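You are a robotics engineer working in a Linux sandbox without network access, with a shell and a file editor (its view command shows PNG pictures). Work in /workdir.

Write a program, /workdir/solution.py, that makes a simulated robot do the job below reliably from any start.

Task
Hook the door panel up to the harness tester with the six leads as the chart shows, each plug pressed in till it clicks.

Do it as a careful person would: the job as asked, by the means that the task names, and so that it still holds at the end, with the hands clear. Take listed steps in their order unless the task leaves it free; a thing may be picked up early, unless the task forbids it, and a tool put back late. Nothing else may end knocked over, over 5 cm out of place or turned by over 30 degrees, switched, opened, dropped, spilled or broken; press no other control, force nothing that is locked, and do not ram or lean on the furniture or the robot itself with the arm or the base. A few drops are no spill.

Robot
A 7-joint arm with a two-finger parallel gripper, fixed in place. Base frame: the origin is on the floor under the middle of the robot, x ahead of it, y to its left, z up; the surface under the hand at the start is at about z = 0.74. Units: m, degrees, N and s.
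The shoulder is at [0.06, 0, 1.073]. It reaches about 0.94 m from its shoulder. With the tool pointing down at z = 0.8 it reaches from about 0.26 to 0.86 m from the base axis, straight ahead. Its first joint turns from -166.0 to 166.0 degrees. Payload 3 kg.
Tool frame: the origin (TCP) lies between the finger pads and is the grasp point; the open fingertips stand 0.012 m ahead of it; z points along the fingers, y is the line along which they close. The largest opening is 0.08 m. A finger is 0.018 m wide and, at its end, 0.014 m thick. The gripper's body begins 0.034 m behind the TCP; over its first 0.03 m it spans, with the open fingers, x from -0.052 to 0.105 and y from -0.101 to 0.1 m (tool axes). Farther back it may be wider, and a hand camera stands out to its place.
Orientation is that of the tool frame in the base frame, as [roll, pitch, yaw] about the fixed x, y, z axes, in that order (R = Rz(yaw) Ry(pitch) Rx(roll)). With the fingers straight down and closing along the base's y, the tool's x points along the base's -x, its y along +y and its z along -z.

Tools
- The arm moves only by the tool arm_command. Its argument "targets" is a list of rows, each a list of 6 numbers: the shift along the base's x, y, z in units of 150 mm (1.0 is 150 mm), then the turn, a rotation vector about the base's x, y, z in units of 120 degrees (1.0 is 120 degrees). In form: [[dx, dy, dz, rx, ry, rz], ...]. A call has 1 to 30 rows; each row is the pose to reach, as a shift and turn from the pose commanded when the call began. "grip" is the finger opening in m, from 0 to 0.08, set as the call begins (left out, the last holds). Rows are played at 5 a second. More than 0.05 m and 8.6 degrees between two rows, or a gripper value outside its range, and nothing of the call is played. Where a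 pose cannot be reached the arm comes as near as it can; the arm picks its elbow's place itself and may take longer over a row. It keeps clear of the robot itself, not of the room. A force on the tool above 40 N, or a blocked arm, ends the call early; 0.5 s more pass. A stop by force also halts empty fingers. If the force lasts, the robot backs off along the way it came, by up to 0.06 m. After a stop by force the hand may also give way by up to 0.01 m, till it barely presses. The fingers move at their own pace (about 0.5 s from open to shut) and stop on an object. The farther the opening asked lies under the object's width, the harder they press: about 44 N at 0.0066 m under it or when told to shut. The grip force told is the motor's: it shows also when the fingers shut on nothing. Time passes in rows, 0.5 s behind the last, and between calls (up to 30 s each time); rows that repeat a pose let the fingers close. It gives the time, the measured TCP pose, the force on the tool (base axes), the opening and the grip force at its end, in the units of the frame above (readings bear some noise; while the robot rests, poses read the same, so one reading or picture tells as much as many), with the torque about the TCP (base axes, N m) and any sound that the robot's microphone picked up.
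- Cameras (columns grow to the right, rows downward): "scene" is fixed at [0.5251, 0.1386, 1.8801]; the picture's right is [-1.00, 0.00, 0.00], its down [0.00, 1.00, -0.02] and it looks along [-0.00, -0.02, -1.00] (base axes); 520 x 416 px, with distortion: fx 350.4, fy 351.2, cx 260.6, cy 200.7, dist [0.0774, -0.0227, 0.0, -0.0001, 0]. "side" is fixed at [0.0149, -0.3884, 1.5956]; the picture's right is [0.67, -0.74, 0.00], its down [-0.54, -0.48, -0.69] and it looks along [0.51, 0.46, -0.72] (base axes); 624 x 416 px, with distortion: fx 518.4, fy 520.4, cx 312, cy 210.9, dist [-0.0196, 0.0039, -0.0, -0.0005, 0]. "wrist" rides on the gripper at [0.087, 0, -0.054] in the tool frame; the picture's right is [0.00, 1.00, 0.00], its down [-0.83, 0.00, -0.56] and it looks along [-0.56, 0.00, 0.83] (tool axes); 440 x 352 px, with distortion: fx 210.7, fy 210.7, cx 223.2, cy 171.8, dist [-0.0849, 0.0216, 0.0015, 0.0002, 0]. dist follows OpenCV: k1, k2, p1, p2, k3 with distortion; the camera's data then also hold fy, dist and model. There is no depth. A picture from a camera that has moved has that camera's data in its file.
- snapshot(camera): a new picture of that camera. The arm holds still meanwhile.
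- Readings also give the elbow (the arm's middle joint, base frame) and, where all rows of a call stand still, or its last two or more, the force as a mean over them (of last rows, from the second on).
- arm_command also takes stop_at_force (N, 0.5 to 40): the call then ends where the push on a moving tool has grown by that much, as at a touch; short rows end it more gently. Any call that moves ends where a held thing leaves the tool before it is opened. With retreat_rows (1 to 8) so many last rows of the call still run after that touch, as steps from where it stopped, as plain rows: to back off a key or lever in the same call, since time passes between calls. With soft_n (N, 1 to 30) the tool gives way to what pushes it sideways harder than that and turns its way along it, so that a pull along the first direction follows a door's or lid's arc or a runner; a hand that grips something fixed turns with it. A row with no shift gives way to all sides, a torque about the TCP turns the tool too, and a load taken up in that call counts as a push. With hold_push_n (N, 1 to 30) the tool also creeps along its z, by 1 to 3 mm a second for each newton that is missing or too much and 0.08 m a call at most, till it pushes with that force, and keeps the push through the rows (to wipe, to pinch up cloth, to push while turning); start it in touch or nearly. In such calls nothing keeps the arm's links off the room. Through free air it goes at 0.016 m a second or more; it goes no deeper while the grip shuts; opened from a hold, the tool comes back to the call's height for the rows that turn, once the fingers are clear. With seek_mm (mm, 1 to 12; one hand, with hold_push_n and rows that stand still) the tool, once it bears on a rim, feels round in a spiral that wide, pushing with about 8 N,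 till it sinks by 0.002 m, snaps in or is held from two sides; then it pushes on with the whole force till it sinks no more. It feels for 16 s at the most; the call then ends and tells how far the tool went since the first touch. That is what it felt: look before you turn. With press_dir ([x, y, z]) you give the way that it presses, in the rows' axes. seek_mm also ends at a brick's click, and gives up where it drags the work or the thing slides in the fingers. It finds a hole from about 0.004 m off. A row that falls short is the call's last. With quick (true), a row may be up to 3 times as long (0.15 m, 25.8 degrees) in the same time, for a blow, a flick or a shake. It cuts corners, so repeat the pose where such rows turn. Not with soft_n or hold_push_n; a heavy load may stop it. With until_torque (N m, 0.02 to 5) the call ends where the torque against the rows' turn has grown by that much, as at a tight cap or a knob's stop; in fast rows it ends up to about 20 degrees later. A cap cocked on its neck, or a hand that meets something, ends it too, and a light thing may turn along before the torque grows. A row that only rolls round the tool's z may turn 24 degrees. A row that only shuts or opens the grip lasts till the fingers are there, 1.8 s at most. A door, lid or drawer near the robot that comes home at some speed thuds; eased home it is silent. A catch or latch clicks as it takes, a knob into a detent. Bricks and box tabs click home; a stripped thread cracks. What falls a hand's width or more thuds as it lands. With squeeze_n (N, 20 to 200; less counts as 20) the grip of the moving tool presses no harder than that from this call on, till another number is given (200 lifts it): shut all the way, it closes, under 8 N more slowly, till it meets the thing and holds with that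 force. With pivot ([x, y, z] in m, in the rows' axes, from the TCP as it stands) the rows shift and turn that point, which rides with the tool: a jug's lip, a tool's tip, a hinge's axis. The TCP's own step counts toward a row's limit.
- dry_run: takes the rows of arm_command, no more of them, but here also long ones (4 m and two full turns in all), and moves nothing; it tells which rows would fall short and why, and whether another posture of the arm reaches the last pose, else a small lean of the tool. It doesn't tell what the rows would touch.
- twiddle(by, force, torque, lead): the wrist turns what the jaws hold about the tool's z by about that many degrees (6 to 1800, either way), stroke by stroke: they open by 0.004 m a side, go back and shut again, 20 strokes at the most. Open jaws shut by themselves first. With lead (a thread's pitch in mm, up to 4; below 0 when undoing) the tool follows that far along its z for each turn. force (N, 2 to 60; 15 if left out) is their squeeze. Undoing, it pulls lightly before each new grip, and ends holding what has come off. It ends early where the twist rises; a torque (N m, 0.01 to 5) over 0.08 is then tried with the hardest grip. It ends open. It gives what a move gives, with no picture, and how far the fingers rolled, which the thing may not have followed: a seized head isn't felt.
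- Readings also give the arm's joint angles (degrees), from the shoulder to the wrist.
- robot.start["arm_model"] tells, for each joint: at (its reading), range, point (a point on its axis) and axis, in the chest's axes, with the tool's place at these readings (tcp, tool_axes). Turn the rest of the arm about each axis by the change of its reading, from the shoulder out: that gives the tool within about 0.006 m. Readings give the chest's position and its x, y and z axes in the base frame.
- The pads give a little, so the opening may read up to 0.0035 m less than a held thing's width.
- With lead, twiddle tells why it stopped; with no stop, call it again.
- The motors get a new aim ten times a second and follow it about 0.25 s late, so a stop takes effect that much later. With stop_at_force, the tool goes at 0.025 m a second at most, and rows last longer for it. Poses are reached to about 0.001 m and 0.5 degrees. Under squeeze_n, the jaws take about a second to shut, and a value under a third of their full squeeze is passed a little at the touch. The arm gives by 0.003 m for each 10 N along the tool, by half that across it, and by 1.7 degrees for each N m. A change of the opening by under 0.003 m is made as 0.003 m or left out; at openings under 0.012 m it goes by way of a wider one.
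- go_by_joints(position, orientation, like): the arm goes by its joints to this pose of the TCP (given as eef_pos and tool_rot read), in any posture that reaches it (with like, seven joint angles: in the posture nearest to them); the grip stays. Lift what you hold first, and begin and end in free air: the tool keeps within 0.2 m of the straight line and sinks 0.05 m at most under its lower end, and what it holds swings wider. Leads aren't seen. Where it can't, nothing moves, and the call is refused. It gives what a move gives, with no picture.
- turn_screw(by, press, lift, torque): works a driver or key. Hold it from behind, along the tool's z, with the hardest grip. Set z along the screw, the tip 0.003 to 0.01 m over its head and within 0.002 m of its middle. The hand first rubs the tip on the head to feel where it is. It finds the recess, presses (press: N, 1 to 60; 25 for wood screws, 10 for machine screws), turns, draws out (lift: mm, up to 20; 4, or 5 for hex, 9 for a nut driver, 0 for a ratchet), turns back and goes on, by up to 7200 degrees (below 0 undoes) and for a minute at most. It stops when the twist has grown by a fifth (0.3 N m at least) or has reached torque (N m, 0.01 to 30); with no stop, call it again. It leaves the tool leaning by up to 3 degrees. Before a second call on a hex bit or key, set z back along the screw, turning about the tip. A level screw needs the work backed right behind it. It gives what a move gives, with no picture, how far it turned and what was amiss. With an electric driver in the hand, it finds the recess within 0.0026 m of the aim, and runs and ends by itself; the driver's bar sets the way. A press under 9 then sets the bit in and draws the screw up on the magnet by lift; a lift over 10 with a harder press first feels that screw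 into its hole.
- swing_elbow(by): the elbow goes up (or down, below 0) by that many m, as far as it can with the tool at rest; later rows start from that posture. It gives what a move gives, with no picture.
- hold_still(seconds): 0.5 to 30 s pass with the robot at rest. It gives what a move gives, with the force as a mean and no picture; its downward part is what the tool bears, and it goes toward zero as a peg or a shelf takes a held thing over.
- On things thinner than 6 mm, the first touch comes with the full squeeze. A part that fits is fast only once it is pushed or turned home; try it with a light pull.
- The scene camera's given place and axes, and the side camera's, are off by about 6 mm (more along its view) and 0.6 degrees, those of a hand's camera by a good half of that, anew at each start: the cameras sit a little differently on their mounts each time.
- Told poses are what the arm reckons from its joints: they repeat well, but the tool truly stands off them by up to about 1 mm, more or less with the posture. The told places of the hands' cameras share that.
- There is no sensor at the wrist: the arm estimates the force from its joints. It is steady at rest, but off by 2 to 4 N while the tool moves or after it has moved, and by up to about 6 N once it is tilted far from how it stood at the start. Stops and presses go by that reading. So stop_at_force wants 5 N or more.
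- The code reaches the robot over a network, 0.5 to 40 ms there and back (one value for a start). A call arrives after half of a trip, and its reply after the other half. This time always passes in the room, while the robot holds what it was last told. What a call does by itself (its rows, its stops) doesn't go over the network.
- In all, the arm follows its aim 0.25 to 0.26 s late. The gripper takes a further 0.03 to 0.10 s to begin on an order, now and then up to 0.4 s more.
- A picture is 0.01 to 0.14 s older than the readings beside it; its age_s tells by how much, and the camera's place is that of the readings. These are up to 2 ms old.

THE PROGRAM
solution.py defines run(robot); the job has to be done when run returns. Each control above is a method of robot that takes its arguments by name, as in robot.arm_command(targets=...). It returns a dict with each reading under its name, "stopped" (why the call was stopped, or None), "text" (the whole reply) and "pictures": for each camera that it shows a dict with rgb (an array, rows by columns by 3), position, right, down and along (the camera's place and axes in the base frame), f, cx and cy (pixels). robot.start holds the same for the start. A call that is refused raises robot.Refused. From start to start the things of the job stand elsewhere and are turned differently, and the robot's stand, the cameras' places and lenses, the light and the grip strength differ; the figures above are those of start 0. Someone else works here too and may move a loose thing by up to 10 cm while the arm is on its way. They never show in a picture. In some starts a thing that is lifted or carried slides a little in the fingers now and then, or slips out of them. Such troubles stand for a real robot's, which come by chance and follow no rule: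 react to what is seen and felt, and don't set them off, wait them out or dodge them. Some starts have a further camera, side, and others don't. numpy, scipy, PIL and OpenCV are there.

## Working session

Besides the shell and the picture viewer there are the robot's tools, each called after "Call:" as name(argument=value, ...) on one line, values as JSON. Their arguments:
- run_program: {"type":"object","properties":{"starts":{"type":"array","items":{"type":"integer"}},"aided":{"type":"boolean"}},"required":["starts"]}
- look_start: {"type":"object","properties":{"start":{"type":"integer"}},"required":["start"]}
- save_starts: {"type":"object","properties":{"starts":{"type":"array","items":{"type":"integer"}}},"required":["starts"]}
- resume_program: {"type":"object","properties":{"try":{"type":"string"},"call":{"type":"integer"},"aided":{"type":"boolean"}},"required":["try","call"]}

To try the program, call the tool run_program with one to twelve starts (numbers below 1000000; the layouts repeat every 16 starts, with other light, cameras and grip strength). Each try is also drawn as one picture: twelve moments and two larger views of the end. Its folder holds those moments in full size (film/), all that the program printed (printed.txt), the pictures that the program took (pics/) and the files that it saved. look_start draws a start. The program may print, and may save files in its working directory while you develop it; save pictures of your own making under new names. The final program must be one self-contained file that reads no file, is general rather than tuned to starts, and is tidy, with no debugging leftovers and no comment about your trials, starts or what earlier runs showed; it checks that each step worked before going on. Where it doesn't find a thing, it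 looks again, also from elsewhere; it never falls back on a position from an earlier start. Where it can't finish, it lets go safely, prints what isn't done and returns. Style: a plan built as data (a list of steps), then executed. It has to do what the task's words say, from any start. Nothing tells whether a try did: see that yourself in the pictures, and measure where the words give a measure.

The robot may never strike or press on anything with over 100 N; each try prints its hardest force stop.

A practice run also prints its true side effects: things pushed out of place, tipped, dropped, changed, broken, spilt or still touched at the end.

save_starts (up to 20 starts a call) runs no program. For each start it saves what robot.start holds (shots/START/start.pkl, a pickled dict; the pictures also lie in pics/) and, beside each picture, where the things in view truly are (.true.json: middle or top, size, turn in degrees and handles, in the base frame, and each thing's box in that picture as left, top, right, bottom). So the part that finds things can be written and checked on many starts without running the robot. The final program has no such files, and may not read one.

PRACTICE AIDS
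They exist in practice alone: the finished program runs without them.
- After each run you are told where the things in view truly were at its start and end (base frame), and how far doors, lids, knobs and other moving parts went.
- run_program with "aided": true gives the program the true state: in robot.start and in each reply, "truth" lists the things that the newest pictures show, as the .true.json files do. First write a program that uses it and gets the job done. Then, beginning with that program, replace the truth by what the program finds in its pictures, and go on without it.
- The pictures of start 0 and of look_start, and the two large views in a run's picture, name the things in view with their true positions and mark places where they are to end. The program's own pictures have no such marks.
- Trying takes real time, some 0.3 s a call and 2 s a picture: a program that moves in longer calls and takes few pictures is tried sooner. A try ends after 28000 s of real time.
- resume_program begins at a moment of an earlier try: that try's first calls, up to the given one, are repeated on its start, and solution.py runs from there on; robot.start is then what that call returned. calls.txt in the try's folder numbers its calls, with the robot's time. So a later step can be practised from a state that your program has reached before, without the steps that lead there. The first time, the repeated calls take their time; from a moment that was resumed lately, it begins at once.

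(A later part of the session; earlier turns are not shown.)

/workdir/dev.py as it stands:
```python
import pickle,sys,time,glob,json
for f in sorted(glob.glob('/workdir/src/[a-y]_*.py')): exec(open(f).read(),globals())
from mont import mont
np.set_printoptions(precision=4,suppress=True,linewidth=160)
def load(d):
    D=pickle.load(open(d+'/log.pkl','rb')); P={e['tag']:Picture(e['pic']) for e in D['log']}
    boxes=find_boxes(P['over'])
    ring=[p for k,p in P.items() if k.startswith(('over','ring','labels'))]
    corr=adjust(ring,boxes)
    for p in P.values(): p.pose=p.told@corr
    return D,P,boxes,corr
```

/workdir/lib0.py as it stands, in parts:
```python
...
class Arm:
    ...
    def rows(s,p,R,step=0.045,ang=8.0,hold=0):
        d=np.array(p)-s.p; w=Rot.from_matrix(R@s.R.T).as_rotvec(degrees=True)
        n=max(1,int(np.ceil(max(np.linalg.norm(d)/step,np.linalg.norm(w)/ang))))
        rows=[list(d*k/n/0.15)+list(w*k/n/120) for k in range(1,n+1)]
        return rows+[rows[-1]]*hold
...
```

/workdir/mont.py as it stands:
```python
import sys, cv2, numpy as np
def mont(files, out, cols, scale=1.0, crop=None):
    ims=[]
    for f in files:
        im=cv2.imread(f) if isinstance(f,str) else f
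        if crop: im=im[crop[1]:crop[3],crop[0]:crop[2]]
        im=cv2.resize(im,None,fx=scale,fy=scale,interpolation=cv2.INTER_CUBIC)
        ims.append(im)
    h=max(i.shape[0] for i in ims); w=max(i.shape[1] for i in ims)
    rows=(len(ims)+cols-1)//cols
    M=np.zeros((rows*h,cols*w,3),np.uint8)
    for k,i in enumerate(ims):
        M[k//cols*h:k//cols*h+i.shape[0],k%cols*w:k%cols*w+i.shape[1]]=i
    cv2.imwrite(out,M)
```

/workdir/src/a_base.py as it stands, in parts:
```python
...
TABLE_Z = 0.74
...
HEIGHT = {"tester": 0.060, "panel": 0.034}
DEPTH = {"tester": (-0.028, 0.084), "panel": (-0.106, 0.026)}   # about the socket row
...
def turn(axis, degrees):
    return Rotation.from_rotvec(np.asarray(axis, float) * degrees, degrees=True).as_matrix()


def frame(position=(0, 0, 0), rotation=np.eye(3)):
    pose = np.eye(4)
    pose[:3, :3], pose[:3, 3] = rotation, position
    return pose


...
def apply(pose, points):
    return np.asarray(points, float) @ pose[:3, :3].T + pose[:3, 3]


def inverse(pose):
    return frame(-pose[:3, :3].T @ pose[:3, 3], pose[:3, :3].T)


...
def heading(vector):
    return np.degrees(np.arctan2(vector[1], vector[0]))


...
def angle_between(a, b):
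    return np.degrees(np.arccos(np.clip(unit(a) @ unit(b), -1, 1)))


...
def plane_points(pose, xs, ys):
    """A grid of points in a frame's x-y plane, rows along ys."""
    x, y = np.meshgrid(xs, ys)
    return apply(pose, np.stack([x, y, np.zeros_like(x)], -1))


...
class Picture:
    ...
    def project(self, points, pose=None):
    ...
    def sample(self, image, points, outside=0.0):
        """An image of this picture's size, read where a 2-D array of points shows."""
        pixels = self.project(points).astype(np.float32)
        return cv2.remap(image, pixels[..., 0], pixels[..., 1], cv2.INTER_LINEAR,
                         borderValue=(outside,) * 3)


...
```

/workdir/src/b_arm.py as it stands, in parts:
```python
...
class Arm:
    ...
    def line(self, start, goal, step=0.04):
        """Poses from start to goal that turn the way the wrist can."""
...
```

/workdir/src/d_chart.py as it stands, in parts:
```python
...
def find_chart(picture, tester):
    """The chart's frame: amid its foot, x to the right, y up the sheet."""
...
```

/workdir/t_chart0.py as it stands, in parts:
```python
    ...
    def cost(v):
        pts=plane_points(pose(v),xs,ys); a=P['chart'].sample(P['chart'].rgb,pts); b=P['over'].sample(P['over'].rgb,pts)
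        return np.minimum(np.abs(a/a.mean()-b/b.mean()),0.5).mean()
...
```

View /workdir/v/chart.png

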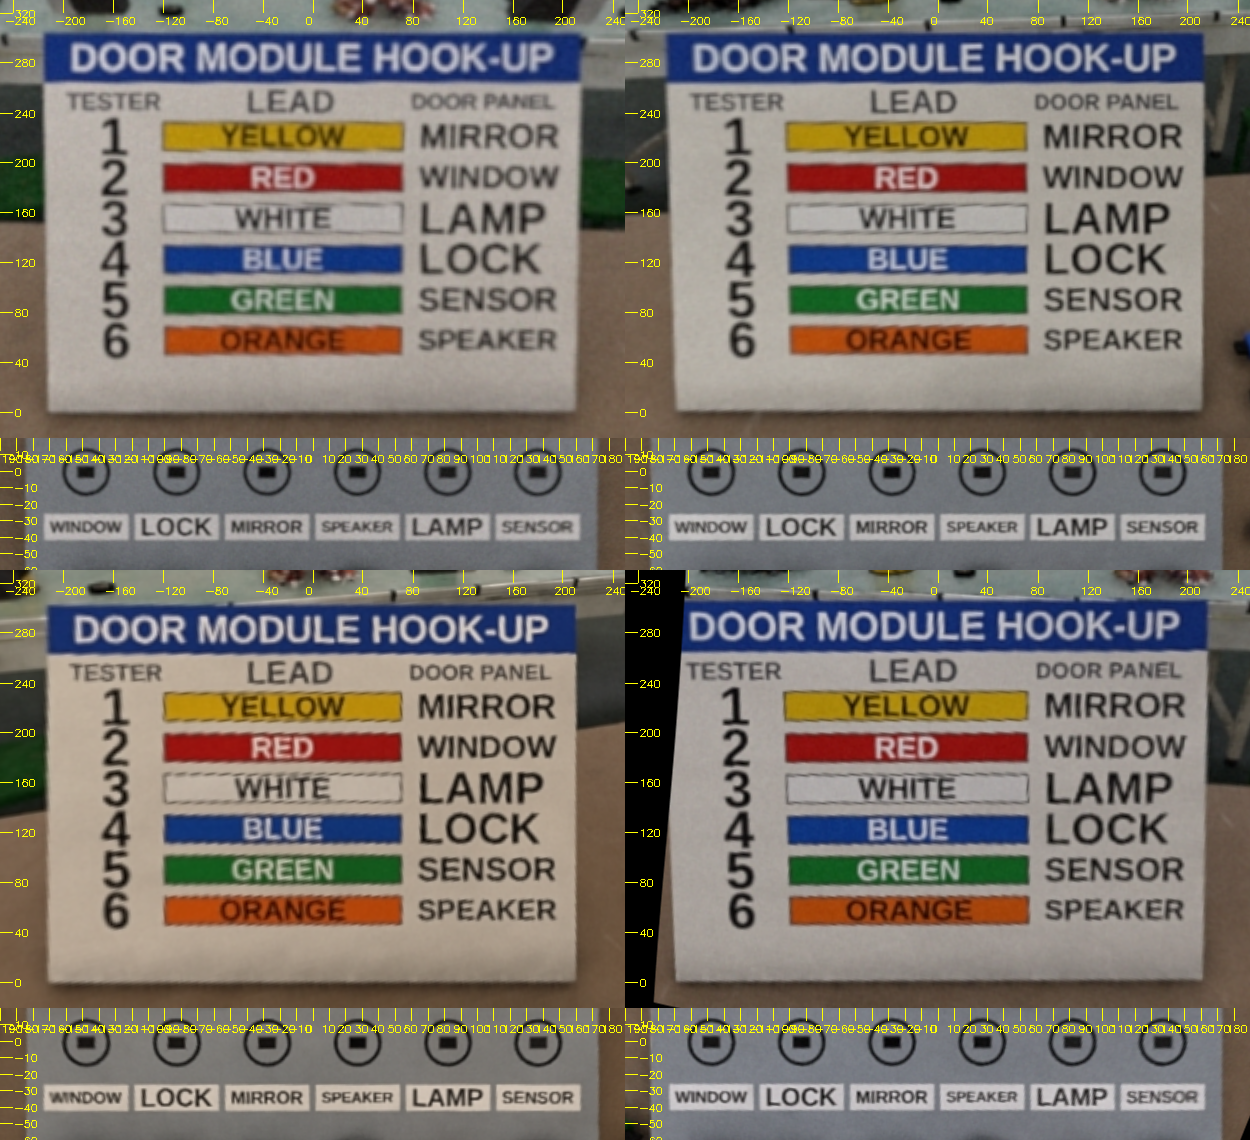

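```bash
cd /workdir && cat > t_col.py <<'E'
from dev import *
ims=[]
for d in sorted(glob.glob('runs/010*')):
    D,P,boxes,corr=load(d); C=find_chart(P['chart'],boxes[0])
    paper=np.median(P['chart'].sample(P['chart'].rgb,plane_points(C,np.arange(-0.115,-0.07,0.002),CHART_ROWS[2]+np.arange(-0.005,0.005,0.002))),axis=(0,1))
    pap2=np.median(P['chart'].sample(P['chart'].rgb,plane_points(C,np.arange(-0.21,-0.185,0.002),np.arange(0.05,0.2,0.002))),axis=(0,1))
    print(d,'whitebar',paper,'paper',pap2)
    for e in D['log']:
        p=P[e['tag']]
        if e['tag'] in('over','labels'):
            lab=p.sample(p.rgb,plane_points(boxes[1].pose,np.arange(-0.16,0.16,0.001),np.arange(-0.04,-0.027,0.001))).reshape(-1,3)
            g=lab.sum(1); print('   label',e['tag'],lab[g>np.percentile(g,70)].mean(0).round())
        if not e['tag'].startswith('sidec'): continue
        out=[]
        for t in e['truth']:
            if 'plug' in t['name']:
                uv=p.project(np.array(t['centre'])+[0,0,0.007]); u,v=np.rint(uv).astype(int)
                if 20<u<420 and 20<v<220:
                    c=p.rgb[v-1:v+2,u-1:u+2].mean((0,1)); out.append((t['name'][:3],c.round().astype(int).tolist()))
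                    if len(ims)<24: ims.append(cv2.resize(p.rgb[max(v-40,0):v+40,max(u-40,0):u+40,::-1].astype(np.uint8),None,fx=3.5,fy=3.5,interpolation=cv2.INTER_CUBIC))
        print('  ',e['tag'],'table',np.median(p.rgb[:200].reshape(-1,3),0),out)
mont(ims,'v/plugs.png',6,1)
E
python t_col.py
```

```text
runs/010_start1 whitebar [184.2188 178.9375 175.96  ] paper [181.3604 173.7236 166.0405]
   label over [197. 193. 193.]
   label labels [183. 179. 177.]
   sidec-1 table [92. 76. 61.] [('red', [148, 25, 21]), ('gre', [27, 104, 43]), ('gre', [27, 101, 41])]
   sidec1 table [92. 75. 59.] [('yel', [179, 143, 21]), ('ora', [182, 80, 19]), ('ora', [183, 81, 23])]
runs/010_start10 whitebar [181.6875 179.1875 175.4297] paper [178.7188 173.5308 164.9473]
   label over [188. 186. 186.]
   label labels [188. 185. 184.]
   sidec-1 table [97. 80. 65.] [('red', [148, 27, 23]), ('red', [157, 31, 28]), ('gre', [28, 108, 44]), ('gre', [33, 110, 48]), ('whi', [195, 193, 192])]
   sidec1 table [93. 75. 58.] [('yel', [173, 139, 17]), ('ora', [174, 74, 18]), ('ora', [186, 84, 24])]
runs/010_start12 whitebar [190.7891 177.3311 163.25  ] paper [187.     171.1094 152.8887]
   label over [211. 199. 186.]
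   label labels [205. 192. 179.]
   sidec-1 table [91. 72. 54.] [('red', [145, 21, 18]), ('red', [150, 23, 20]), ('gre', [30, 100, 39]), ('gre', [31, 101, 40])]
   sidec1 table [96. 75. 55.] [('yel', [179, 135, 14]), ('ora', [188, 77, 19]), ('ora', [190, 78, 23])]
runs/010_start4 whitebar [174.2002 170.125  169.2188] paper [169.3872 162.8062 157.3184]
   label over [189. 186. 189.]
   label labels [201. 198. 200.]
   sidec-1 table [99. 83. 69.] [('red', [153, 27, 25]), ('whi', [200, 196, 199]), ('whi', [200, 196, 199])]
   sidec1 table [99. 82. 67.] [('yel', [184, 148, 20]), ('yel', [181, 145, 19]), ('ora', [182, 80, 22]), ('ora', [185, 83, 26])]
```

View /workdir/v/plugs.png

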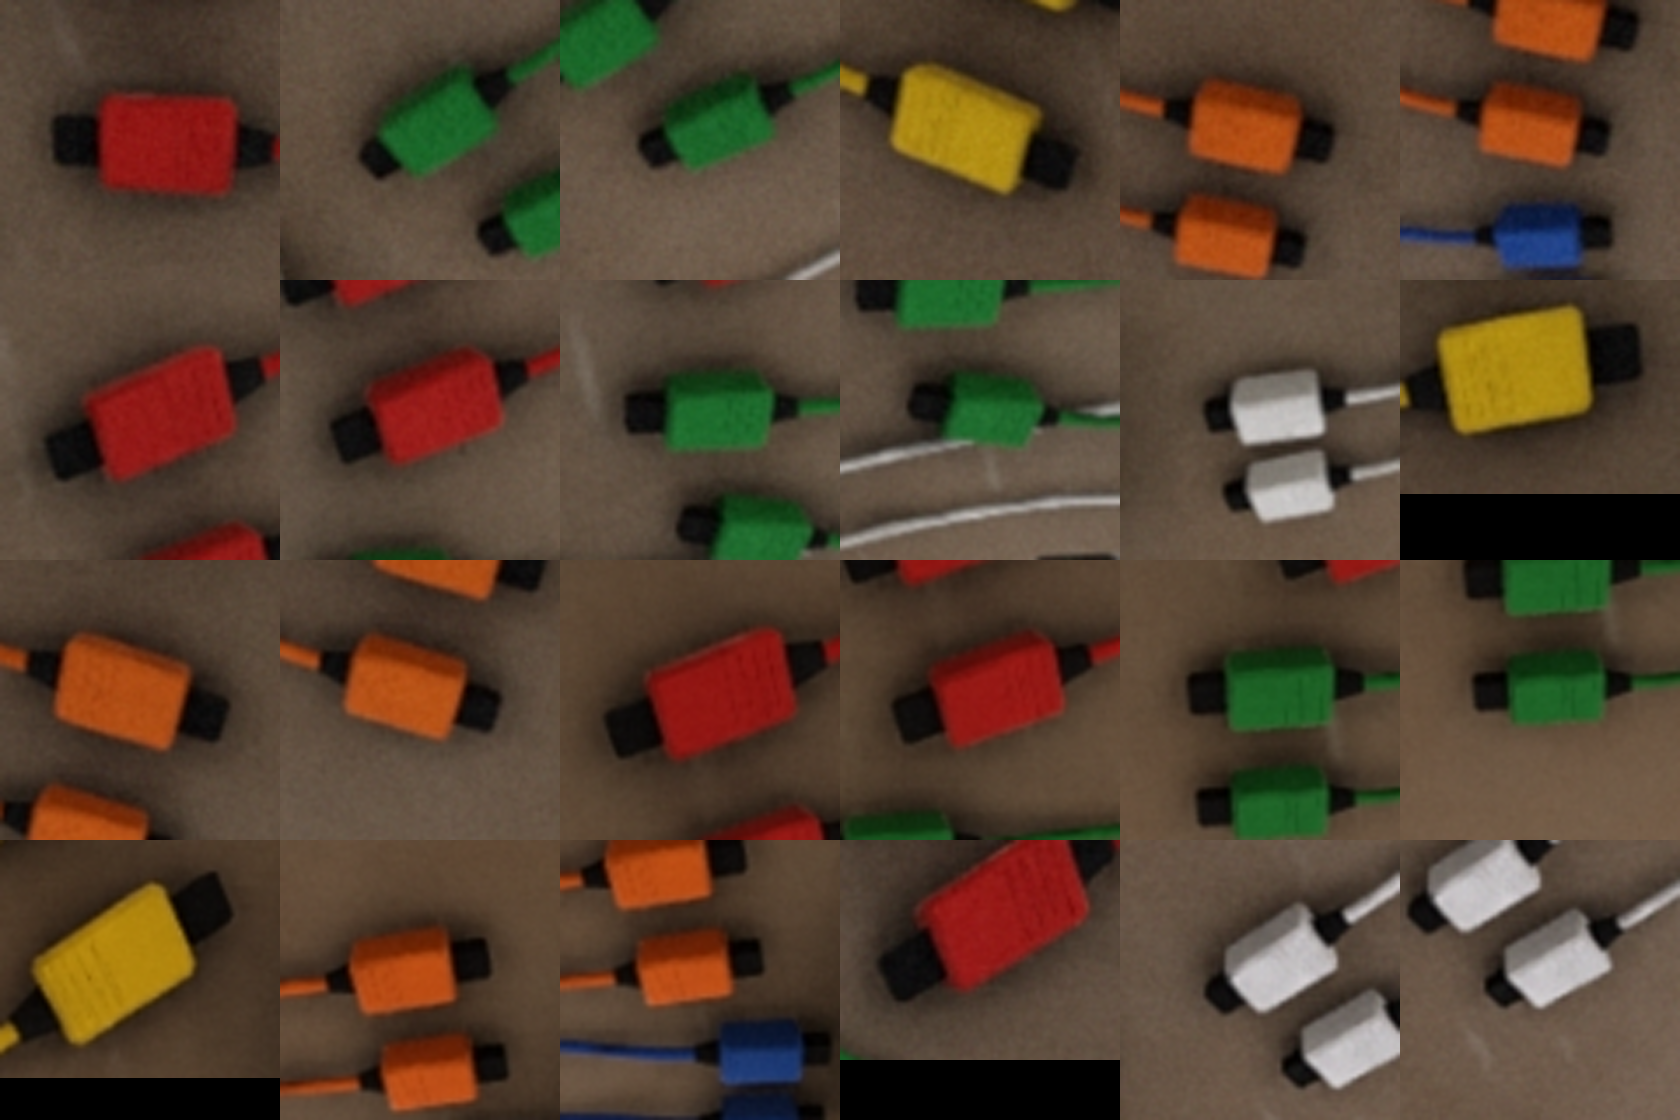

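```bash
cd /workdir && cat > src/e_plugs.py <<'E'


# ---------------------------------------------------------------- finding plugs

# A plug's frame: amid its body, z toward the nose, y across the wide side.
THICK, WIDE, LONG = 0.015, 0.018, 0.024
TIP = 0.021
CHROMA = {"red": (0.75, 0.135, 0.115), "orange": (0.635, 0.285, 0.08), "yellow": (0.52, 0.42, 0.06),
          "green": (0.16, 0.59, 0.25), "blue": (0.11, 0.27, 0.62)}
DULL = np.array([0.37, 0.33, 0.30], np.float32)
FACES = np.array([[0, 1, 3, 2], [4, 6, 7, 5], [0, 4, 5, 1], [2, 3, 7, 6], [0, 2, 6, 4], [1, 5, 7, 3]])
EDGES = np.array([(a, b) for a, b in itertools.combinations(range(8), 2) if a ^ b in (1, 2, 4)])
ROUND_FACE = np.array([[sum(((a, b) == pair) - ((b, a) == pair) for pair in zip(face, face[1:] + face))
                        for a, b in EDGES.tolist()] for face in FACES.tolist()], float)


def block(low, high):
    """The eight corners of an upright block."""
    return np.array(list(itertools.product(*zip(low, high))), float)


def taper(z0, half0, z1, half1):
    corners = block((-1, -1, z0), (1, 1, z1))
    corners[0::2, :2] *= half0
    corners[1::2, :2] *= half1
    return corners


PLUG_PARTS = np.array([taper(-LONG / 2, (THICK / 2, WIDE / 2), LONG / 2, (THICK / 2, WIDE / 2)),
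                       taper(LONG / 2, (0.0035, 0.005), TIP, (0.0035, 0.005)),
                       taper(-0.019, 0.0025, -LONG / 2, 0.004),
                       taper(-0.030, 0.0018, -0.020, 0.0018)])      # body, nose, relief, cable


class View:
    """A hand-camera picture sorted into the leads' colours and black."""

    def __init__(self, picture, balance):
        self.picture = picture
        rgb = cv2.GaussianBlur(picture.rgb, (0, 0), 0.6) * balance
        light = rgb.sum(2, keepdims=True)
        tint = (rgb + 30 * DULL) / (light + 30) - DULL
        tones = np.array(list(CHROMA.values()), np.float32) - DULL
        lengths = np.linalg.norm(tones, axis=1)
        along = tint @ (tones / lengths[:, None]).T
        amount = np.clip((along / lengths - 0.5) * 4 + 0.5, 0, 1) * (along == along.max(2, keepdims=True))
        self.colour = dict(zip(CHROMA, np.moveaxis(amount, 2, 0)))
        brown = (np.abs(tint - (0.03, 0.0, -0.03)).max(2) < 0.025) & (light[..., 0] > 90)
        table = np.median(light[brown]) if brown.mean() > 0.05 else np.median(light) * 0.6
        neutral = np.clip((0.055 - np.abs(tint + DULL - 1 / 3).max(2)) / 0.02, 0, 1)
        self.colour["white"] = np.clip((rgb[..., 2] / table - 0.38) / 0.14, 0, 1) * neutral
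        self.dark = np.clip((0.52 - light[..., 0] / table) / 0.2, 0, 1) * (1 - amount.max(2))
        self.known = {name: np.ones(light.shape[:2], np.float32) for name in self.colour}

    def hide(self, corners, colours=None):
        """Mark where a convex thing shows: there the picture says nothing on these colours."""
        share = np.linspace(0, 1, 9)[:, None, None]
        points = (corners[EDGES[:, 0]] * share + corners[EDGES[:, 1]] * (1 - share)).reshape(-1, 3)
        points = points[apply(inverse(self.picture.pose), points)[:, 2] > 0.01]
        if len(points) > 2:
            outline = cv2.convexHull(np.rint(self.picture.project(points)).astype(np.int32))
            for name in colours or self.known:
                cv2.fillConvexPoly(self.known[name], outline, 0.0)

    def evidence(self, colour):
        """For each part of a plug, what every pixel says for it, summed along the rows."""
        own, dark = self.colour[colour], self.dark
        other = np.clip(1 - own - dark, 0, 1)
        votes = [own - other - 0.2 * dark] + [dark - other - 0.2 * own] * 2 + [own - 0.3 * other]
        return [np.cumsum(np.pad(v * self.known[colour], 1), 1, dtype=np.float32) for v in votes]

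    def filled(self, colour, points, size):
        """How far a patch of this size round each point has the colour, from 0 to 1."""
        own = self.colour[colour] * self.known[colour]
        distance = np.linalg.norm(points - self.picture.pose[:3, 3], axis=-1).mean()
        width = int(size * self.picture.focal[0] / distance) // 2 * 2 + 1
        return self.picture.sample(cv2.blur(own, (width, width)), points)


class PlugFit:
    """Scores plug poses by how well their outlines enclose the right pixels."""

    def __init__(self, views, colour):
        self.views = [(view.picture, view.evidence(colour)) for view in views]
        self.random = np.random.default_rng(0)

    def scores(self, positions, rotations):
        """About 1 for a plug that is there, by pose and view."""
        corners = np.einsum("nij,pcj->npci", rotations, PLUG_PARTS) + positions[:, None, None]
        share = ((np.arange(5) + 0.5) / 5)[:, None].astype(np.float32)
        scores = []
        for picture, sums in self.views:
            pixels = picture.project(corners).astype(np.float32)
            a = pixels[:, :, FACES[:, 2]] - pixels[:, :, FACES[:, 0]]
            b = pixels[:, :, FACES[:, 3]] - pixels[:, :, FACES[:, 1]]
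            outline = (a[..., 0] * b[..., 1] > a[..., 1] * b[..., 0]) @ ROUND_FACE
            first, span = pixels[:, :, EDGES[:, 0]], pixels[:, :, EDGES[:, 1]] - pixels[:, :, EDGES[:, 0]]
            spots = (first[..., None, :] + span[..., None, :] * share).reshape(len(pixels), 4, -1, 2)
            read = np.stack([cv2.remap(sums[part], spots[:, part, :, 0] + 0.5, spots[:, part, :, 1] + 1,
                                       cv2.INTER_LINEAR, borderMode=cv2.BORDER_REPLICATE)
                             for part in range(4)], 1).reshape(len(pixels), 4, 12, -1).mean(-1)
            depth = apply(inverse(picture.pose), positions.mean(0))[2]
            scores.append((read * outline * span[..., 1]).sum((1, 2))
                          / (0.024 * picture.focal[0] / depth) ** 2)
        return np.array(scores).T

    def climb(self, poses_of, start, spread, cost=None, rounds=10, count=120):
        """The best (score, pose, values) near start, where poses_of maps values to poses."""
        mean, shape = np.array(start, float), np.diag(np.square(spread))
        for _ in range(rounds):
            values = self.random.multivariate_normal(mean, shape, count)
            values[0] = mean
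            positions, rotations = poses_of(values)
            scores = self.scores(positions, rotations).mean(1)
            if cost:
                scores = scores - cost(positions, rotations)
            order = np.argsort(-scores)[:count // 8]
            steps = values[order] - mean
            mean, shape = values[order].mean(0), 0.3 * shape + 0.7 * steps.T @ steps / len(order)
        best = order[0]
        return scores[best], frame(positions[best], rotations[best]), values[best]

    def lying(self, centre, floor):
        """The best (score, pose) of a plug that lies flat near this centre."""
        fits = []
        for roll, half in ((0, THICK / 2), (90, WIDE / 2)):
            def poses_of(v):
                spin = Rotation.from_rotvec(np.outer(v[:, 2], Z), degrees=True).as_matrix()
                return (np.c_[v[:, :2], np.full(len(v), floor + half)],
                        spin @ turn(Y, 90) @ turn(Z, roll))
            trials = np.array([(*centre[:2], yaw) for yaw in range(0, 360, 10)])
            yaw = trials[self.scores(*poses_of(trials)).mean(1).argmax(), 2]
            fits += [self.climb(poses_of, (*centre[:2], yaw + flip), (0.002, 0.002, 8), rounds=7, count=64)
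                     for flip in (0, 180)]
        return max(fits, key=lambda fit: fit[0])[:2]

    def free(self, centre):
        """The best (score, pose) of a plug near this centre, however it is turned."""
        trials = Rotation.random(600, random_state=0).as_matrix()
        order = np.argsort(-self.scores(np.tile(centre, (600, 1)), trials).mean(1))
        seeds = []
        for rotation in trials[order]:
            if len(seeds) < 3 and all(rotation[:, 2] @ seed[:, 2] < 0.6 for seed in seeds):
                seeds.append(rotation)

        def under_table(positions, rotations):
            lowest = (rotations[:, 2] @ PLUG_PARTS[:2].reshape(-1, 3).T).min(1) + positions[:, 2]
            return 40 * np.maximum(TABLE_Z - 0.001 - lowest, 0)

        fits = [self.climb(lambda v: (v[:, :3], seed @ Rotation.from_rotvec(v[:, 3:], degrees=True).as_matrix()),
                           (*centre, 0, 0, 0), (0.002,) * 3 + (12, 12, 25), under_table)
                for seed in seeds + [seeds[0] @ turn(Y, 180)]]
        return max(fits, key=lambda fit: fit[0])[:2]

    def best(self, centre):
        """A flat pose where it explains the pictures nearly as well as any, else the free one."""
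        free = self.free(centre)
        if free[1][2, 3] < TABLE_Z + 0.018:
            flat = self.lying(free[1][:3, 3], TABLE_Z)
            if flat[0] > free[0] - 0.05:
                return flat
        return free


def find_plugs(views, colour, around, reach):
    """The poses of the plugs of this colour that all the views show near a point."""
    offsets = np.arange(-reach, reach, 0.003)
    layers = [plane_points(frame((*around[:2], z)), offsets, offsets)
              for z in TABLE_Z + np.r_[np.arange(0.008, 0.05, 0.005), np.arange(0.055, 0.14, 0.008)]]
    filled = np.array([np.min([view.filled(colour, layer, 0.013) for view in views], 0)
                       for layer in layers])
    points, fit, plugs = np.array(layers)[filled > 0.6], PlugFit(views, colour), []
    merit = filled[filled > 0.6] - (points[:, 2] - TABLE_Z)
    for _ in range(4):
        if not len(points):
            break
        distance = np.linalg.norm(points - points[merit.argmax()], axis=1)
        score, pose = fit.best(points[distance < 0.012].mean(0))
        if score > 0.55 and all(np.linalg.norm((pose - other)[:3, 3]) > 0.012 for _, other in plugs):
            plugs.append((score, pose))
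        points, merit = points[distance > 0.022], merit[distance > 0.022]
    return plugs
E
cat >> dev.py <<'E'
def balance_of(p,panel):
    lab=p.sample(p.rgb,plane_points(panel.pose,np.arange(-0.16,0.16,0.001),np.arange(-0.04,-0.027,0.001))).reshape(-1,3)
    g=lab.sum(1); w=lab[g>np.percentile(g,70)].mean(0); return w.mean()/w
def draw(im,p,T,sc=1,col=(255,255,0),off=(0,0)):
    for part in PLUG_PARTS[:3]:
        uv=(p.project(apply(T,part))-off+0.5)*sc-0.5
        for a,b in EDGES: cv2.line(im,tuple(np.rint(uv[a]*16).astype(int)),tuple(np.rint(uv[b]*16).astype(int)),col,1,cv2.LINE_AA,4)
def crop(p,T,r=32,sc=4):
    u,v=np.rint(p.project(T[:3,3])).astype(int)
    big=cv2.copyMakeBorder(p.rgb[...,::-1].astype(np.uint8),400,400,400,400,0)
    u=np.clip(u,-300,700);v=np.clip(v,-300,600)
    im=cv2.resize(big[v-r+400:v+r+400,u-r+400:u+r+400],None,fx=sc,fy=sc,interpolation=cv2.INTER_CUBIC); draw(im,p,T,sc,off=(u-r,v-r)); return im
E
cat > t_plug.py <<'E'
from dev import *
ims=[];E=[]
for d in sorted(glob.glob(sys.argv[1])):
    D,P,boxes,corr=load(d); C=find_chart(P['chart'],boxes[0]); bal=balance_of(P['labels'],boxes[1])
    truth={tuple(t['centre']):t for e in D['log'] for t in e['truth'] if 'plug' in t['name']}
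    for side in (-1,1):
        views=[View(P[k+str(side)],bal) for k in ('side','sideb')]
        for v in views:
            v.hide(apply(C,block((-0.22,0,-0.003),(0.22,0.31,0))))
            for b in boxes: v.hide(apply(b.pose,block((-0.177,DEPTH[b.name][0]-0.002,-HEIGHT[b.name]),(0.177,DEPTH[b.name][1]+0.002,0))))
        for col in (('red','green','white') if side<0 else ('yellow','orange','blue')):
            t=time.time(); pl=find_plugs(views,col,apply(boxes[0].pose,[0.3*side,0,0]),0.22); t=time.time()-t
            for s,T in pl:
                tr=[x for x in truth.values() if x['name'].startswith(col)]
                e=min((np.array(x['centre'])-T[:3,3] for x in tr),key=np.linalg.norm) if tr else np.zeros(3)
                print(d[-7:],col,round(s,2),'err',(e*1000).round(1),'ax',round(e@T[:3,2]*1000,1),'z',round(T[2,3],4),'pitch',round(90-angle_between(T[:3,2],Z)),'xup',round(abs(T[2,0]),2),'t',round(t,2))
                ims+=[crop(v.picture,T,20,4) for v in views]
mont(ims[:96],'v/plugs.png',12,1)
E
python t_plug.py 'runs/010*'
```

```text
_start1 red 1.05 err [-4.4 -2.9  0.5] ax 5.3 z 0.7475 pitch 0 xup 1.0 t 0.59
_start1 red 1.36 err [-6.9 -2.3 -2. ] ax 6.9 z 0.749 pitch 0 xup 0.0 t 0.59
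_start1 red 1.19 err [-12.7   0.9 -18.4] ax 2.2 z 0.7654 pitch 19 xup 0.61 t 0.59
_start1 red 0.95 err [ -8.3  -1.4 -14.9] ax 10.0 z 0.7629 pitch -9 xup 0.46 t 0.59
_start1 green 0.88 err [ -3.6  -6.5 -12.3] ax 9.1 z 0.7593 pitch -9 xup 0.09 t 0.53
_start1 green 0.86 err [-2.6 -6.1 -2. ] ax 6.6 z 0.749 pitch 0 xup 0.0 t 0.53
_start1 green 0.76 err [ -0.9  -6.4 -17.8] ax -0.6 z 0.7648 pitch -18 xup 0.01 t 0.53
_start1 white 0.74 err [-1.2 -5.9 -2. ] ax 6.1 z 0.749 pitch 0 xup 0.0 t 0.65
_start1 white 0.72 err [-0.8 -5.4 -2. ] ax 5.5 z 0.749 pitch 0 xup 0.0 t 0.65
_start1 yellow 1.05 err [ 3.9  1.7 -0.5] ax 4.3 z 0.7475 pitch 0 xup 1.0 t 0.58
_start1 yellow 1.13 err [ 2.8  3.3 -0.5] ax 3.7 z 0.7475 pitch 0 xup 1.0 t 0.58
_start1 yellow 1.09 err [ -1.2   6.4 -16.4] ax 10.2 z 0.7634 pitch -31 xup 0.59 t 0.58
_start1 yellow 1.05 err [  2.2   3.6 -15. ] ax 10.1 z 0.762 pitch -28 xup 0.24 t 0.58
_start1 orange 1.05 err [ 4.5  0.7 -7.4] ax 6.7 z 0.7544 pitch -20 xup 0.23 t 0.58
_start1 orange 1.03 err [ 4.2  2.8 -8. ] ax 7.7 z 0.755 pitch -23 xup 0.88 t 0.58
_start1 blue 0.89 err [0. 0. 0.] ax 0.0 z 0.749 pitch 0 xup 0.0 t 0.58
_start1 blue 0.96 err [0. 0. 0.] ax 0.0 z 0.7475 pitch 0 xup 1.0 t 0.58
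_start1 blue 0.84 err [0. 0. 0.] ax 0.0 z 0.7613 pitch -24 xup 0.63 t 0.58
_start1 blue 0.84 err [0. 0. 0.] ax 0.0 z 0.768 pitch -27 xup 0.84 t 0.58
start10 red 0.99 err [ -1.6  -4.8 -11.6] ax 1.4 z 0.7586 pitch 11 xup 0.02 t 0.54
start10 red 0.93 err [ 1.7 -4.8 -0.5] ax 5.1 z 0.7475 pitch 0 xup 1.0 t 0.54
start10 red 0.86 err [ -0.2  -3.1 -18.5] ax 9.0 z 0.7655 pitch -20 xup 0.07 t 0.54
start10 green 0.88 err [  0.3  -4.7 -11.2] ax 9.0 z 0.7582 pitch -25 xup 0.05 t 0.53
start10 green 0.88 err [-0.7 -4.6 -1. ] ax 4.7 z 0.749 pitch 0 xup 0.0 t 0.53
start10 white 0.84 err [ 0.4 -5.8 -2. ] ax 5.8 z 0.749 pitch 0 xup 0.0 t 0.56
start10 white 0.77 err [ 1.3 -5.7 -2. ] ax 5.8 z 0.749 pitch 0 xup 0.0 t 0.56
start10 white 0.78 err [  4.5  -7.6 -14.1] ax 9.2 z 0.7611 pitch -4 xup 0.19 t 0.56
start10 yellow 1.59 err [-2.8  6.8 -4.1] ax 2.4 z 0.7511 pitch 6 xup 0.91 t 0.58
start10 yellow 1.19 err [-3.   4.7 -4.6] ax 6.2 z 0.7516 pitch -15 xup 0.94 t 0.58
start10 yellow 1.47 err [-10.9   6.5 -23.2] ax 3.6 z 0.7702 pitch 16 xup 0.63 t 0.58
start10 orange 1.03 err [  2.3   4.9 -10.6] ax 9.4 z 0.7576 pitch -26 xup 0.3 t 0.57
start10 orange 1.09 err [ 0.4  6.3 -7.4] ax 8.3 z 0.7544 pitch -20 xup 0.34 t 0.57
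start10 orange 1.02 err [ -1.1   5.5 -20.5] ax 11.5 z 0.7675 pitch -19 xup 0.4 t 0.57
start10 blue 1.09 err [0. 0. 0.] ax 0.0 z 0.7549 pitch 6 xup 0.86 t 0.61
start10 blue 0.9 err [0. 0. 0.] ax 0.0 z 0.754 pitch 6 xup 0.83 t 0.61
start10 blue 0.91 err [0. 0. 0.] ax 0.0 z 0.7652 pitch 10 xup 0.74 t 0.61
start12 red 0.94 err [ -2.8  -3.  -11. ] ax 2.4 z 0.758 pitch 8 xup 0.07 t 0.57
start12 red 0.98 err [-3.1 -3.9 -2. ] ax 4.8 z 0.749 pitch 0 xup 0.0 t 0.57
start12 red 0.88 err [ -4.5  -1.  -15.4] ax 1.9 z 0.7624 pitch 4 xup 0.4 t 0.57
start12 green 0.87 err [-3.4 -4.2 -2. ] ax 5.4 z 0.749 pitch 0 xup 0.0 t 0.59
start12 green 0.87 err [-3.8 -3.2 -0.5] ax 5.0 z 0.7475 pitch 0 xup 1.0 t 0.59
start12 green 0.8 err [ -0.2  -6.2 -21.5] ax 9.9 z 0.7685 pitch -14 xup 0.11 t 0.59
start12 green 0.84 err [ -3.5  -4.4 -13. ] ax 9.0 z 0.76 pitch -16 xup 0.06 t 0.59
start12 white 0.83 err [-0.5 -7.  -4.7] ax 6.8 z 0.7517 pitch -1 xup 0.54 t 0.62
start12 white 0.64 err [ 1. -7. -2.] ax 5.8 z 0.749 pitch 0 xup 0.0 t 0.62
start12 white 0.71 err [  5.4 -11.5 -14.4] ax 6.6 z 0.7614 pitch 5 xup 0.59 t 0.62
start12 yellow 1.23 err [ 0.2  8.7 -7.1] ax 8.6 z 0.7541 pitch -1 xup 0.68 t 0.6
start12 yellow 1.27 err [ 0.7  6.5 -0.5] ax 6.5 z 0.7475 pitch 0 xup 1.0 t 0.6
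start12 yellow 1.04 err [  0.4  13.3 -20.6] ax 2.6 z 0.7676 pitch 26 xup 0.4 t 0.6
start12 yellow 1.17 err [ -2.2  10.2 -24.6] ax -7.3 z 0.7716 pitch -7 xup 0.27 t 0.6
start12 orange 1.1 err [ 3.7  3.6 -0.5] ax 5.1 z 0.7475 pitch 0 xup 1.0 t 0.54
start12 orange 1.07 err [  5.1   3.7 -13.5] ax 1.7 z 0.7605 pitch 17 xup 0.23 t 0.54
start12 orange 1.05 err [  9.1   1.2 -19.6] ax -0.0 z 0.7666 pitch 16 xup 0.96 t 0.54
start12 blue 0.99 err [0. 0. 0.] ax 0.0 z 0.7475 pitch 0 xup 1.0 t 0.6
start12 blue 1.16 err [0. 0. 0.] ax 0.0 z 0.7543 pitch -1 xup 0.95 t 0.6
start12 blue 0.89 err [0. 0. 0.] ax 0.0 z 0.7612 pitch 3 xup 0.69 t 0.6
start12 blue 1.01 err [0. 0. 0.] ax 0.0 z 0.7707 pitch -5 xup 0.95 t 0.6
_start4 white 0.93 err [ 4.1 -2.1 -2. ] ax 4.4 z 0.749 pitch 0 xup 0.0 t 0.59
_start4 white 0.86 err [ 5.3 -0.6 -6.8] ax 4.1 z 0.7538 pitch 9 xup 0.1 t 0.59
_start4 white 0.91 err [  5.9   3.2 -29.3] ax 9.7 z 0.7763 pitch -8 xup 0.26 t 0.59
_start4 white 0.82 err [  6.3   4.  -21.2] ax 9.3 z 0.7682 pitch -10 xup 0.21 t 0.59
_start4 yellow 1.11 err [-4.7  2.5 -8.7] ax 7.4 z 0.7557 pitch -20 xup 0.22 t 0.6
_start4 yellow 1.08 err [ -3.5   2.6 -10.2] ax 7.8 z 0.7572 pitch -24 xup 0.34 t 0.6
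_start4 orange 1.01 err [-4.5  2.4 -0.5] ax 5.1 z 0.7475 pitch 0 xup 1.0 t 0.61
_start4 orange 1.03 err [-5.3  2.3 -0.5] ax 5.7 z 0.7475 pitch 0 xup 1.0 t 0.61
_start4 orange 1.01 err [ -0.4   3.2 -12.6] ax 0.7 z 0.7596 pitch 5 xup 0.15 t 0.61
_start4 blue 0.91 err [0. 0. 0.] ax 0.0 z 0.749 pitch 0 xup 0.0 t 0.69
_start4 blue 0.94 err [0. 0. 0.] ax 0.0 z 0.7526 pitch 0 xup 0.65 t 0.69
```

View /workdir/v/plugs.png

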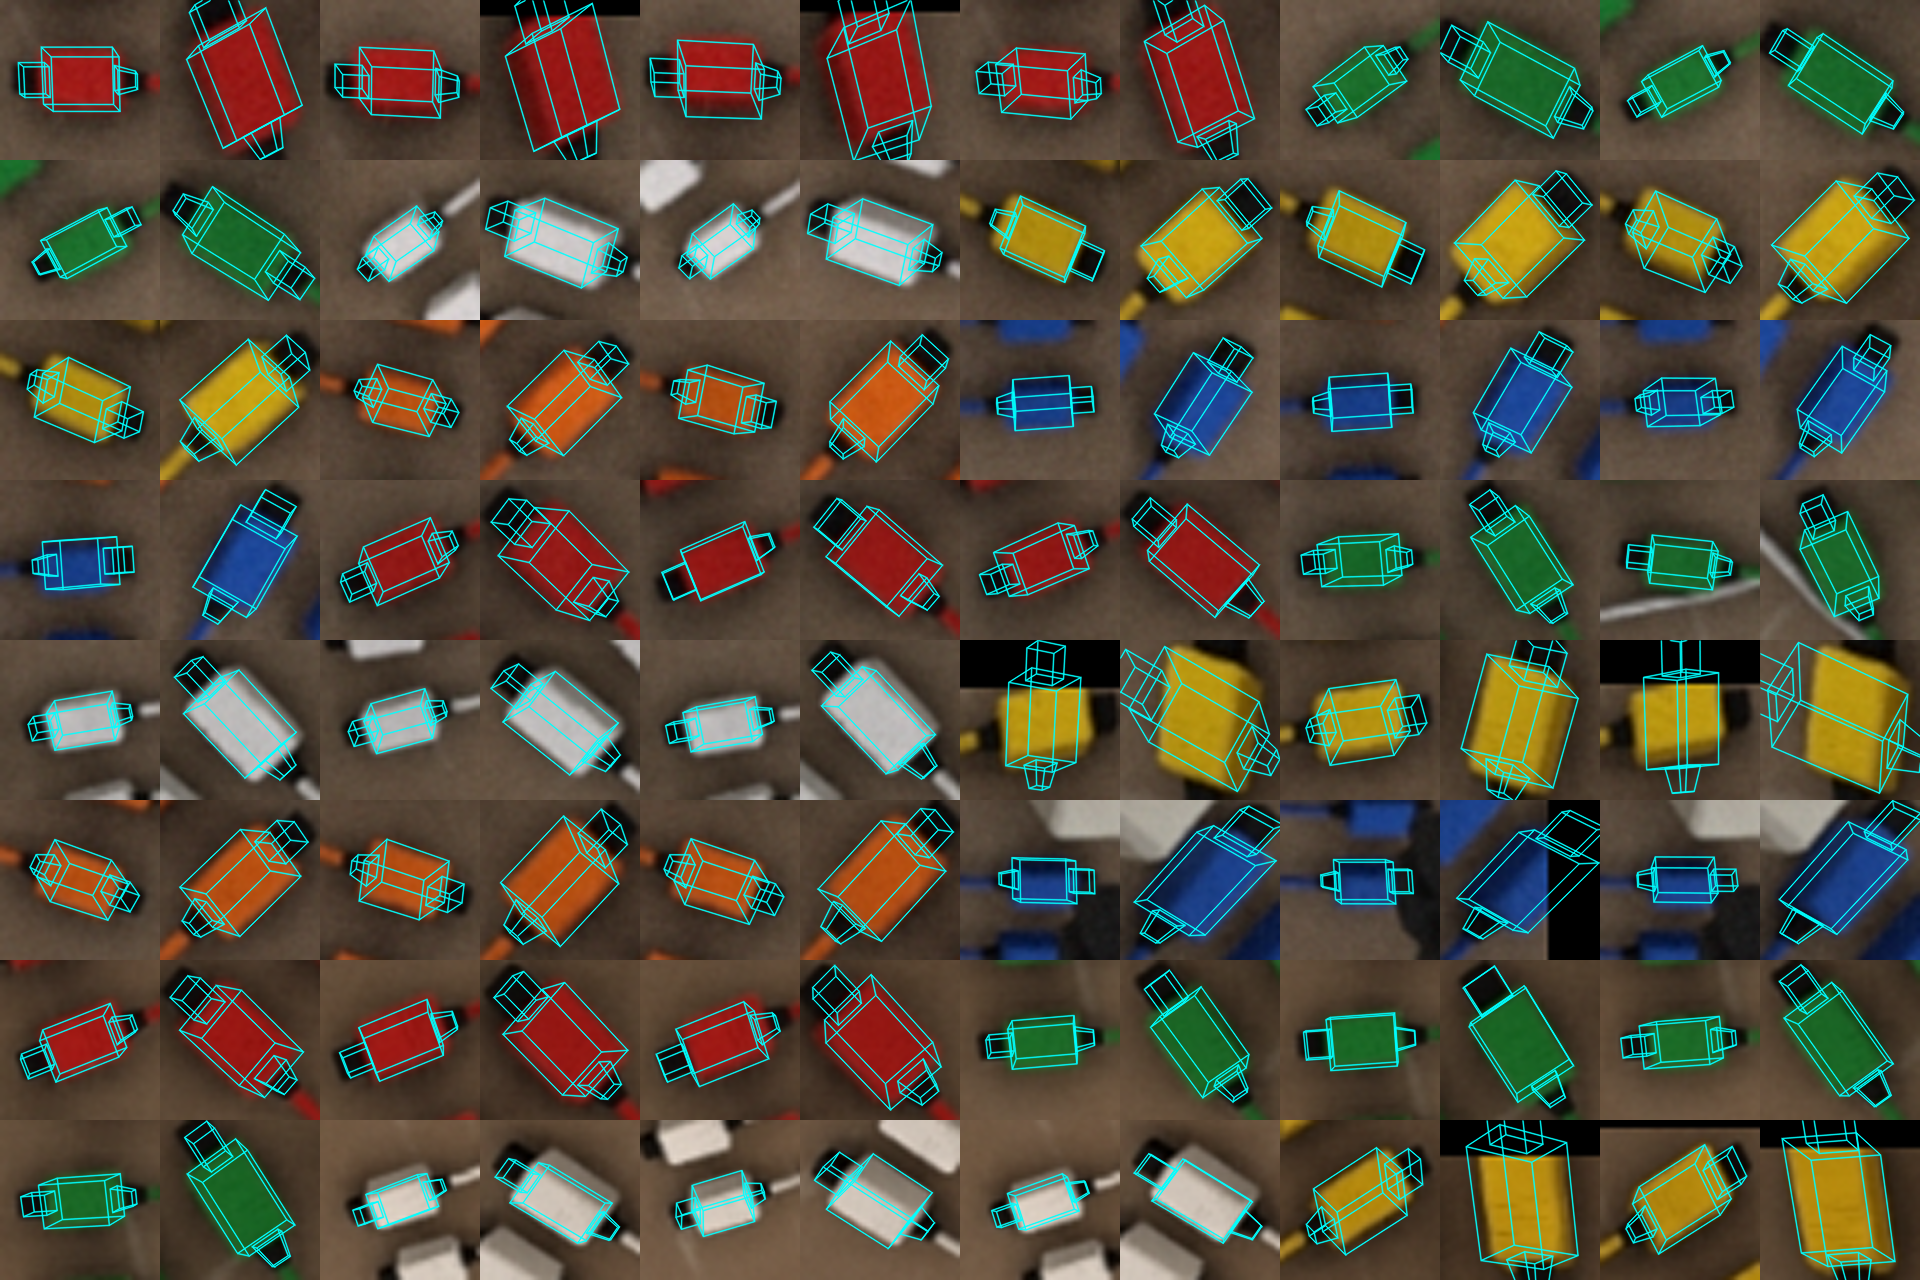

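```bash
cd /workdir && cat > t_dim.py <<'E'
from dev import *
import dev
from geo import grid
items=[]
for d in sorted(glob.glob('runs/010*')):
    D,P,boxes,corr=load(d); bal=balance_of(P['labels'],boxes[1])
    truth={tuple(t['centre']):t for e in D['log'] for t in e['truth'] if 'plug' in t['name']}
    for t in truth.values():
        c=np.array(t['centre']); vs=[]
        for k,p in P.items():
            u,v=p.project(c); dist=np.linalg.norm(c-p.pose[:3,3])
            if k.startswith('side') and 40<u<400 and 40<v<200 and dist<0.25: vs.append((dist,View(p,bal)))
        if vs: items.append((t,min(vs,key=lambda x:x[0])[1]))
print(len(items))
def setdims(d):
    T,W,L,N,nt,nw,R,r0,r1=d
    dev.PLUG_PARTS[:]=np.array([taper(-L/2,(T/2,W/2),L/2,(T/2,W/2)),taper(L/2,(nt/2,nw/2),L/2+N,(nt/2,nw/2)),taper(-L/2-R,r1,-L/2,r0),taper(-L/2-R-0.011,0.0018,-L/2-R-0.001,0.0018)])
d=np.array([0.015,0.018,0.027,0.011,0.007,0.010,0.008,0.004,0.0025])
for it in range(3):
    setdims(d); fits=[]
    for t,v in items:
        f=PlugFit([v],t['name'].split()[0]); c=np.array(t['centre'])
        def poses_of(v):
            spin = Rotation.from_rotvec(np.outer(v[:, 2], Z), degrees=True).as_matrix()
            return (np.c_[v[:, :2], np.full(len(v), 0.7475)], spin @ turn(Y, 90))
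        s,T=f.lying(c,TABLE_Z); s,T,_=f.climb(poses_of,(*T[:2,3],heading(T[:3,2])),(0.001,0.001,3)); fits.append((f,T,c,t['name'],s))
    def cost(x):
        setdims(x); return -sum(f.scores(T[None,:3,3],T[None,:3,:3]).sum() for f,T,*_ in fits)
    d=minimize(lambda x:cost(np.r_[0.015,x/1000]),d[1:]*1000,method='Powell').x; d=np.r_[0.015,d/1000]; print(d*1000)
setdims(d)
for f,T,c,n,s in fits: print(n,round(s,2),(apply(inverse(T),c)*1000).round(1))
mont([crop(f.views[0][0],T,36,4) for f,T,*_ in fits][:18],'v/plugs.png',6,1)
E
python t_dim.py
```

```text
22
[15.     18.0003 26.9999 10.9909  6.9996 10.0002  8.8775  2.753   2.4999]
[15.     18.0013 27.0013 10.9897  6.999  10.0003  8.8775  2.7448  2.5001]
[15.     17.7039 27.0012 10.9895  6.9992 10.0003  8.8775  2.7361  2.5191]
red plug 1.23 [-0.5 -1.3  5.3]
green plug 0.96 [ 0.5 -0.2  5.2]
green plug 1.09 [ 0.5 -0.5  5. ]
yellow plug 1.37 [ 0.5 -0.1  5.1]
orange plug 1.34 [0.5 0.  4.8]
orange plug 1.26 [ 0.5 -1.2  5. ]
red plug 1.21 [ 0.5 -0.9  5. ]
red plug 1.22 [0.5 0.4 4.6]
green plug 1.13 [0.5 0.1 5.8]
green plug 1.05 [-0.5 -0.3  4.4]
orange plug 1.32 [0.5 0.6 5.6]
orange plug 1.33 [ 0.5 -0.3  5.4]
red plug 1.27 [ 0.5 -1.   4.5]
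red plug 1.22 [ 0.5 -0.2  4.4]
green plug 1.17 [ 0.5 -0.4  5.2]
green plug 1.18 [0.5 1.9 4.9]
orange plug 1.37 [ 0.5 -0.1  5.5]
orange plug 1.27 [ 0.5 -1.5  5.2]
white plug 0.71 [ 0.5 -0.   7.6]
yellow plug 1.33 [0.5 0.3 4.7]
yellow plug 1.39 [0.5 0.3 4.6]
orange plug 1.24 [0.5 0.1 4.9]
```

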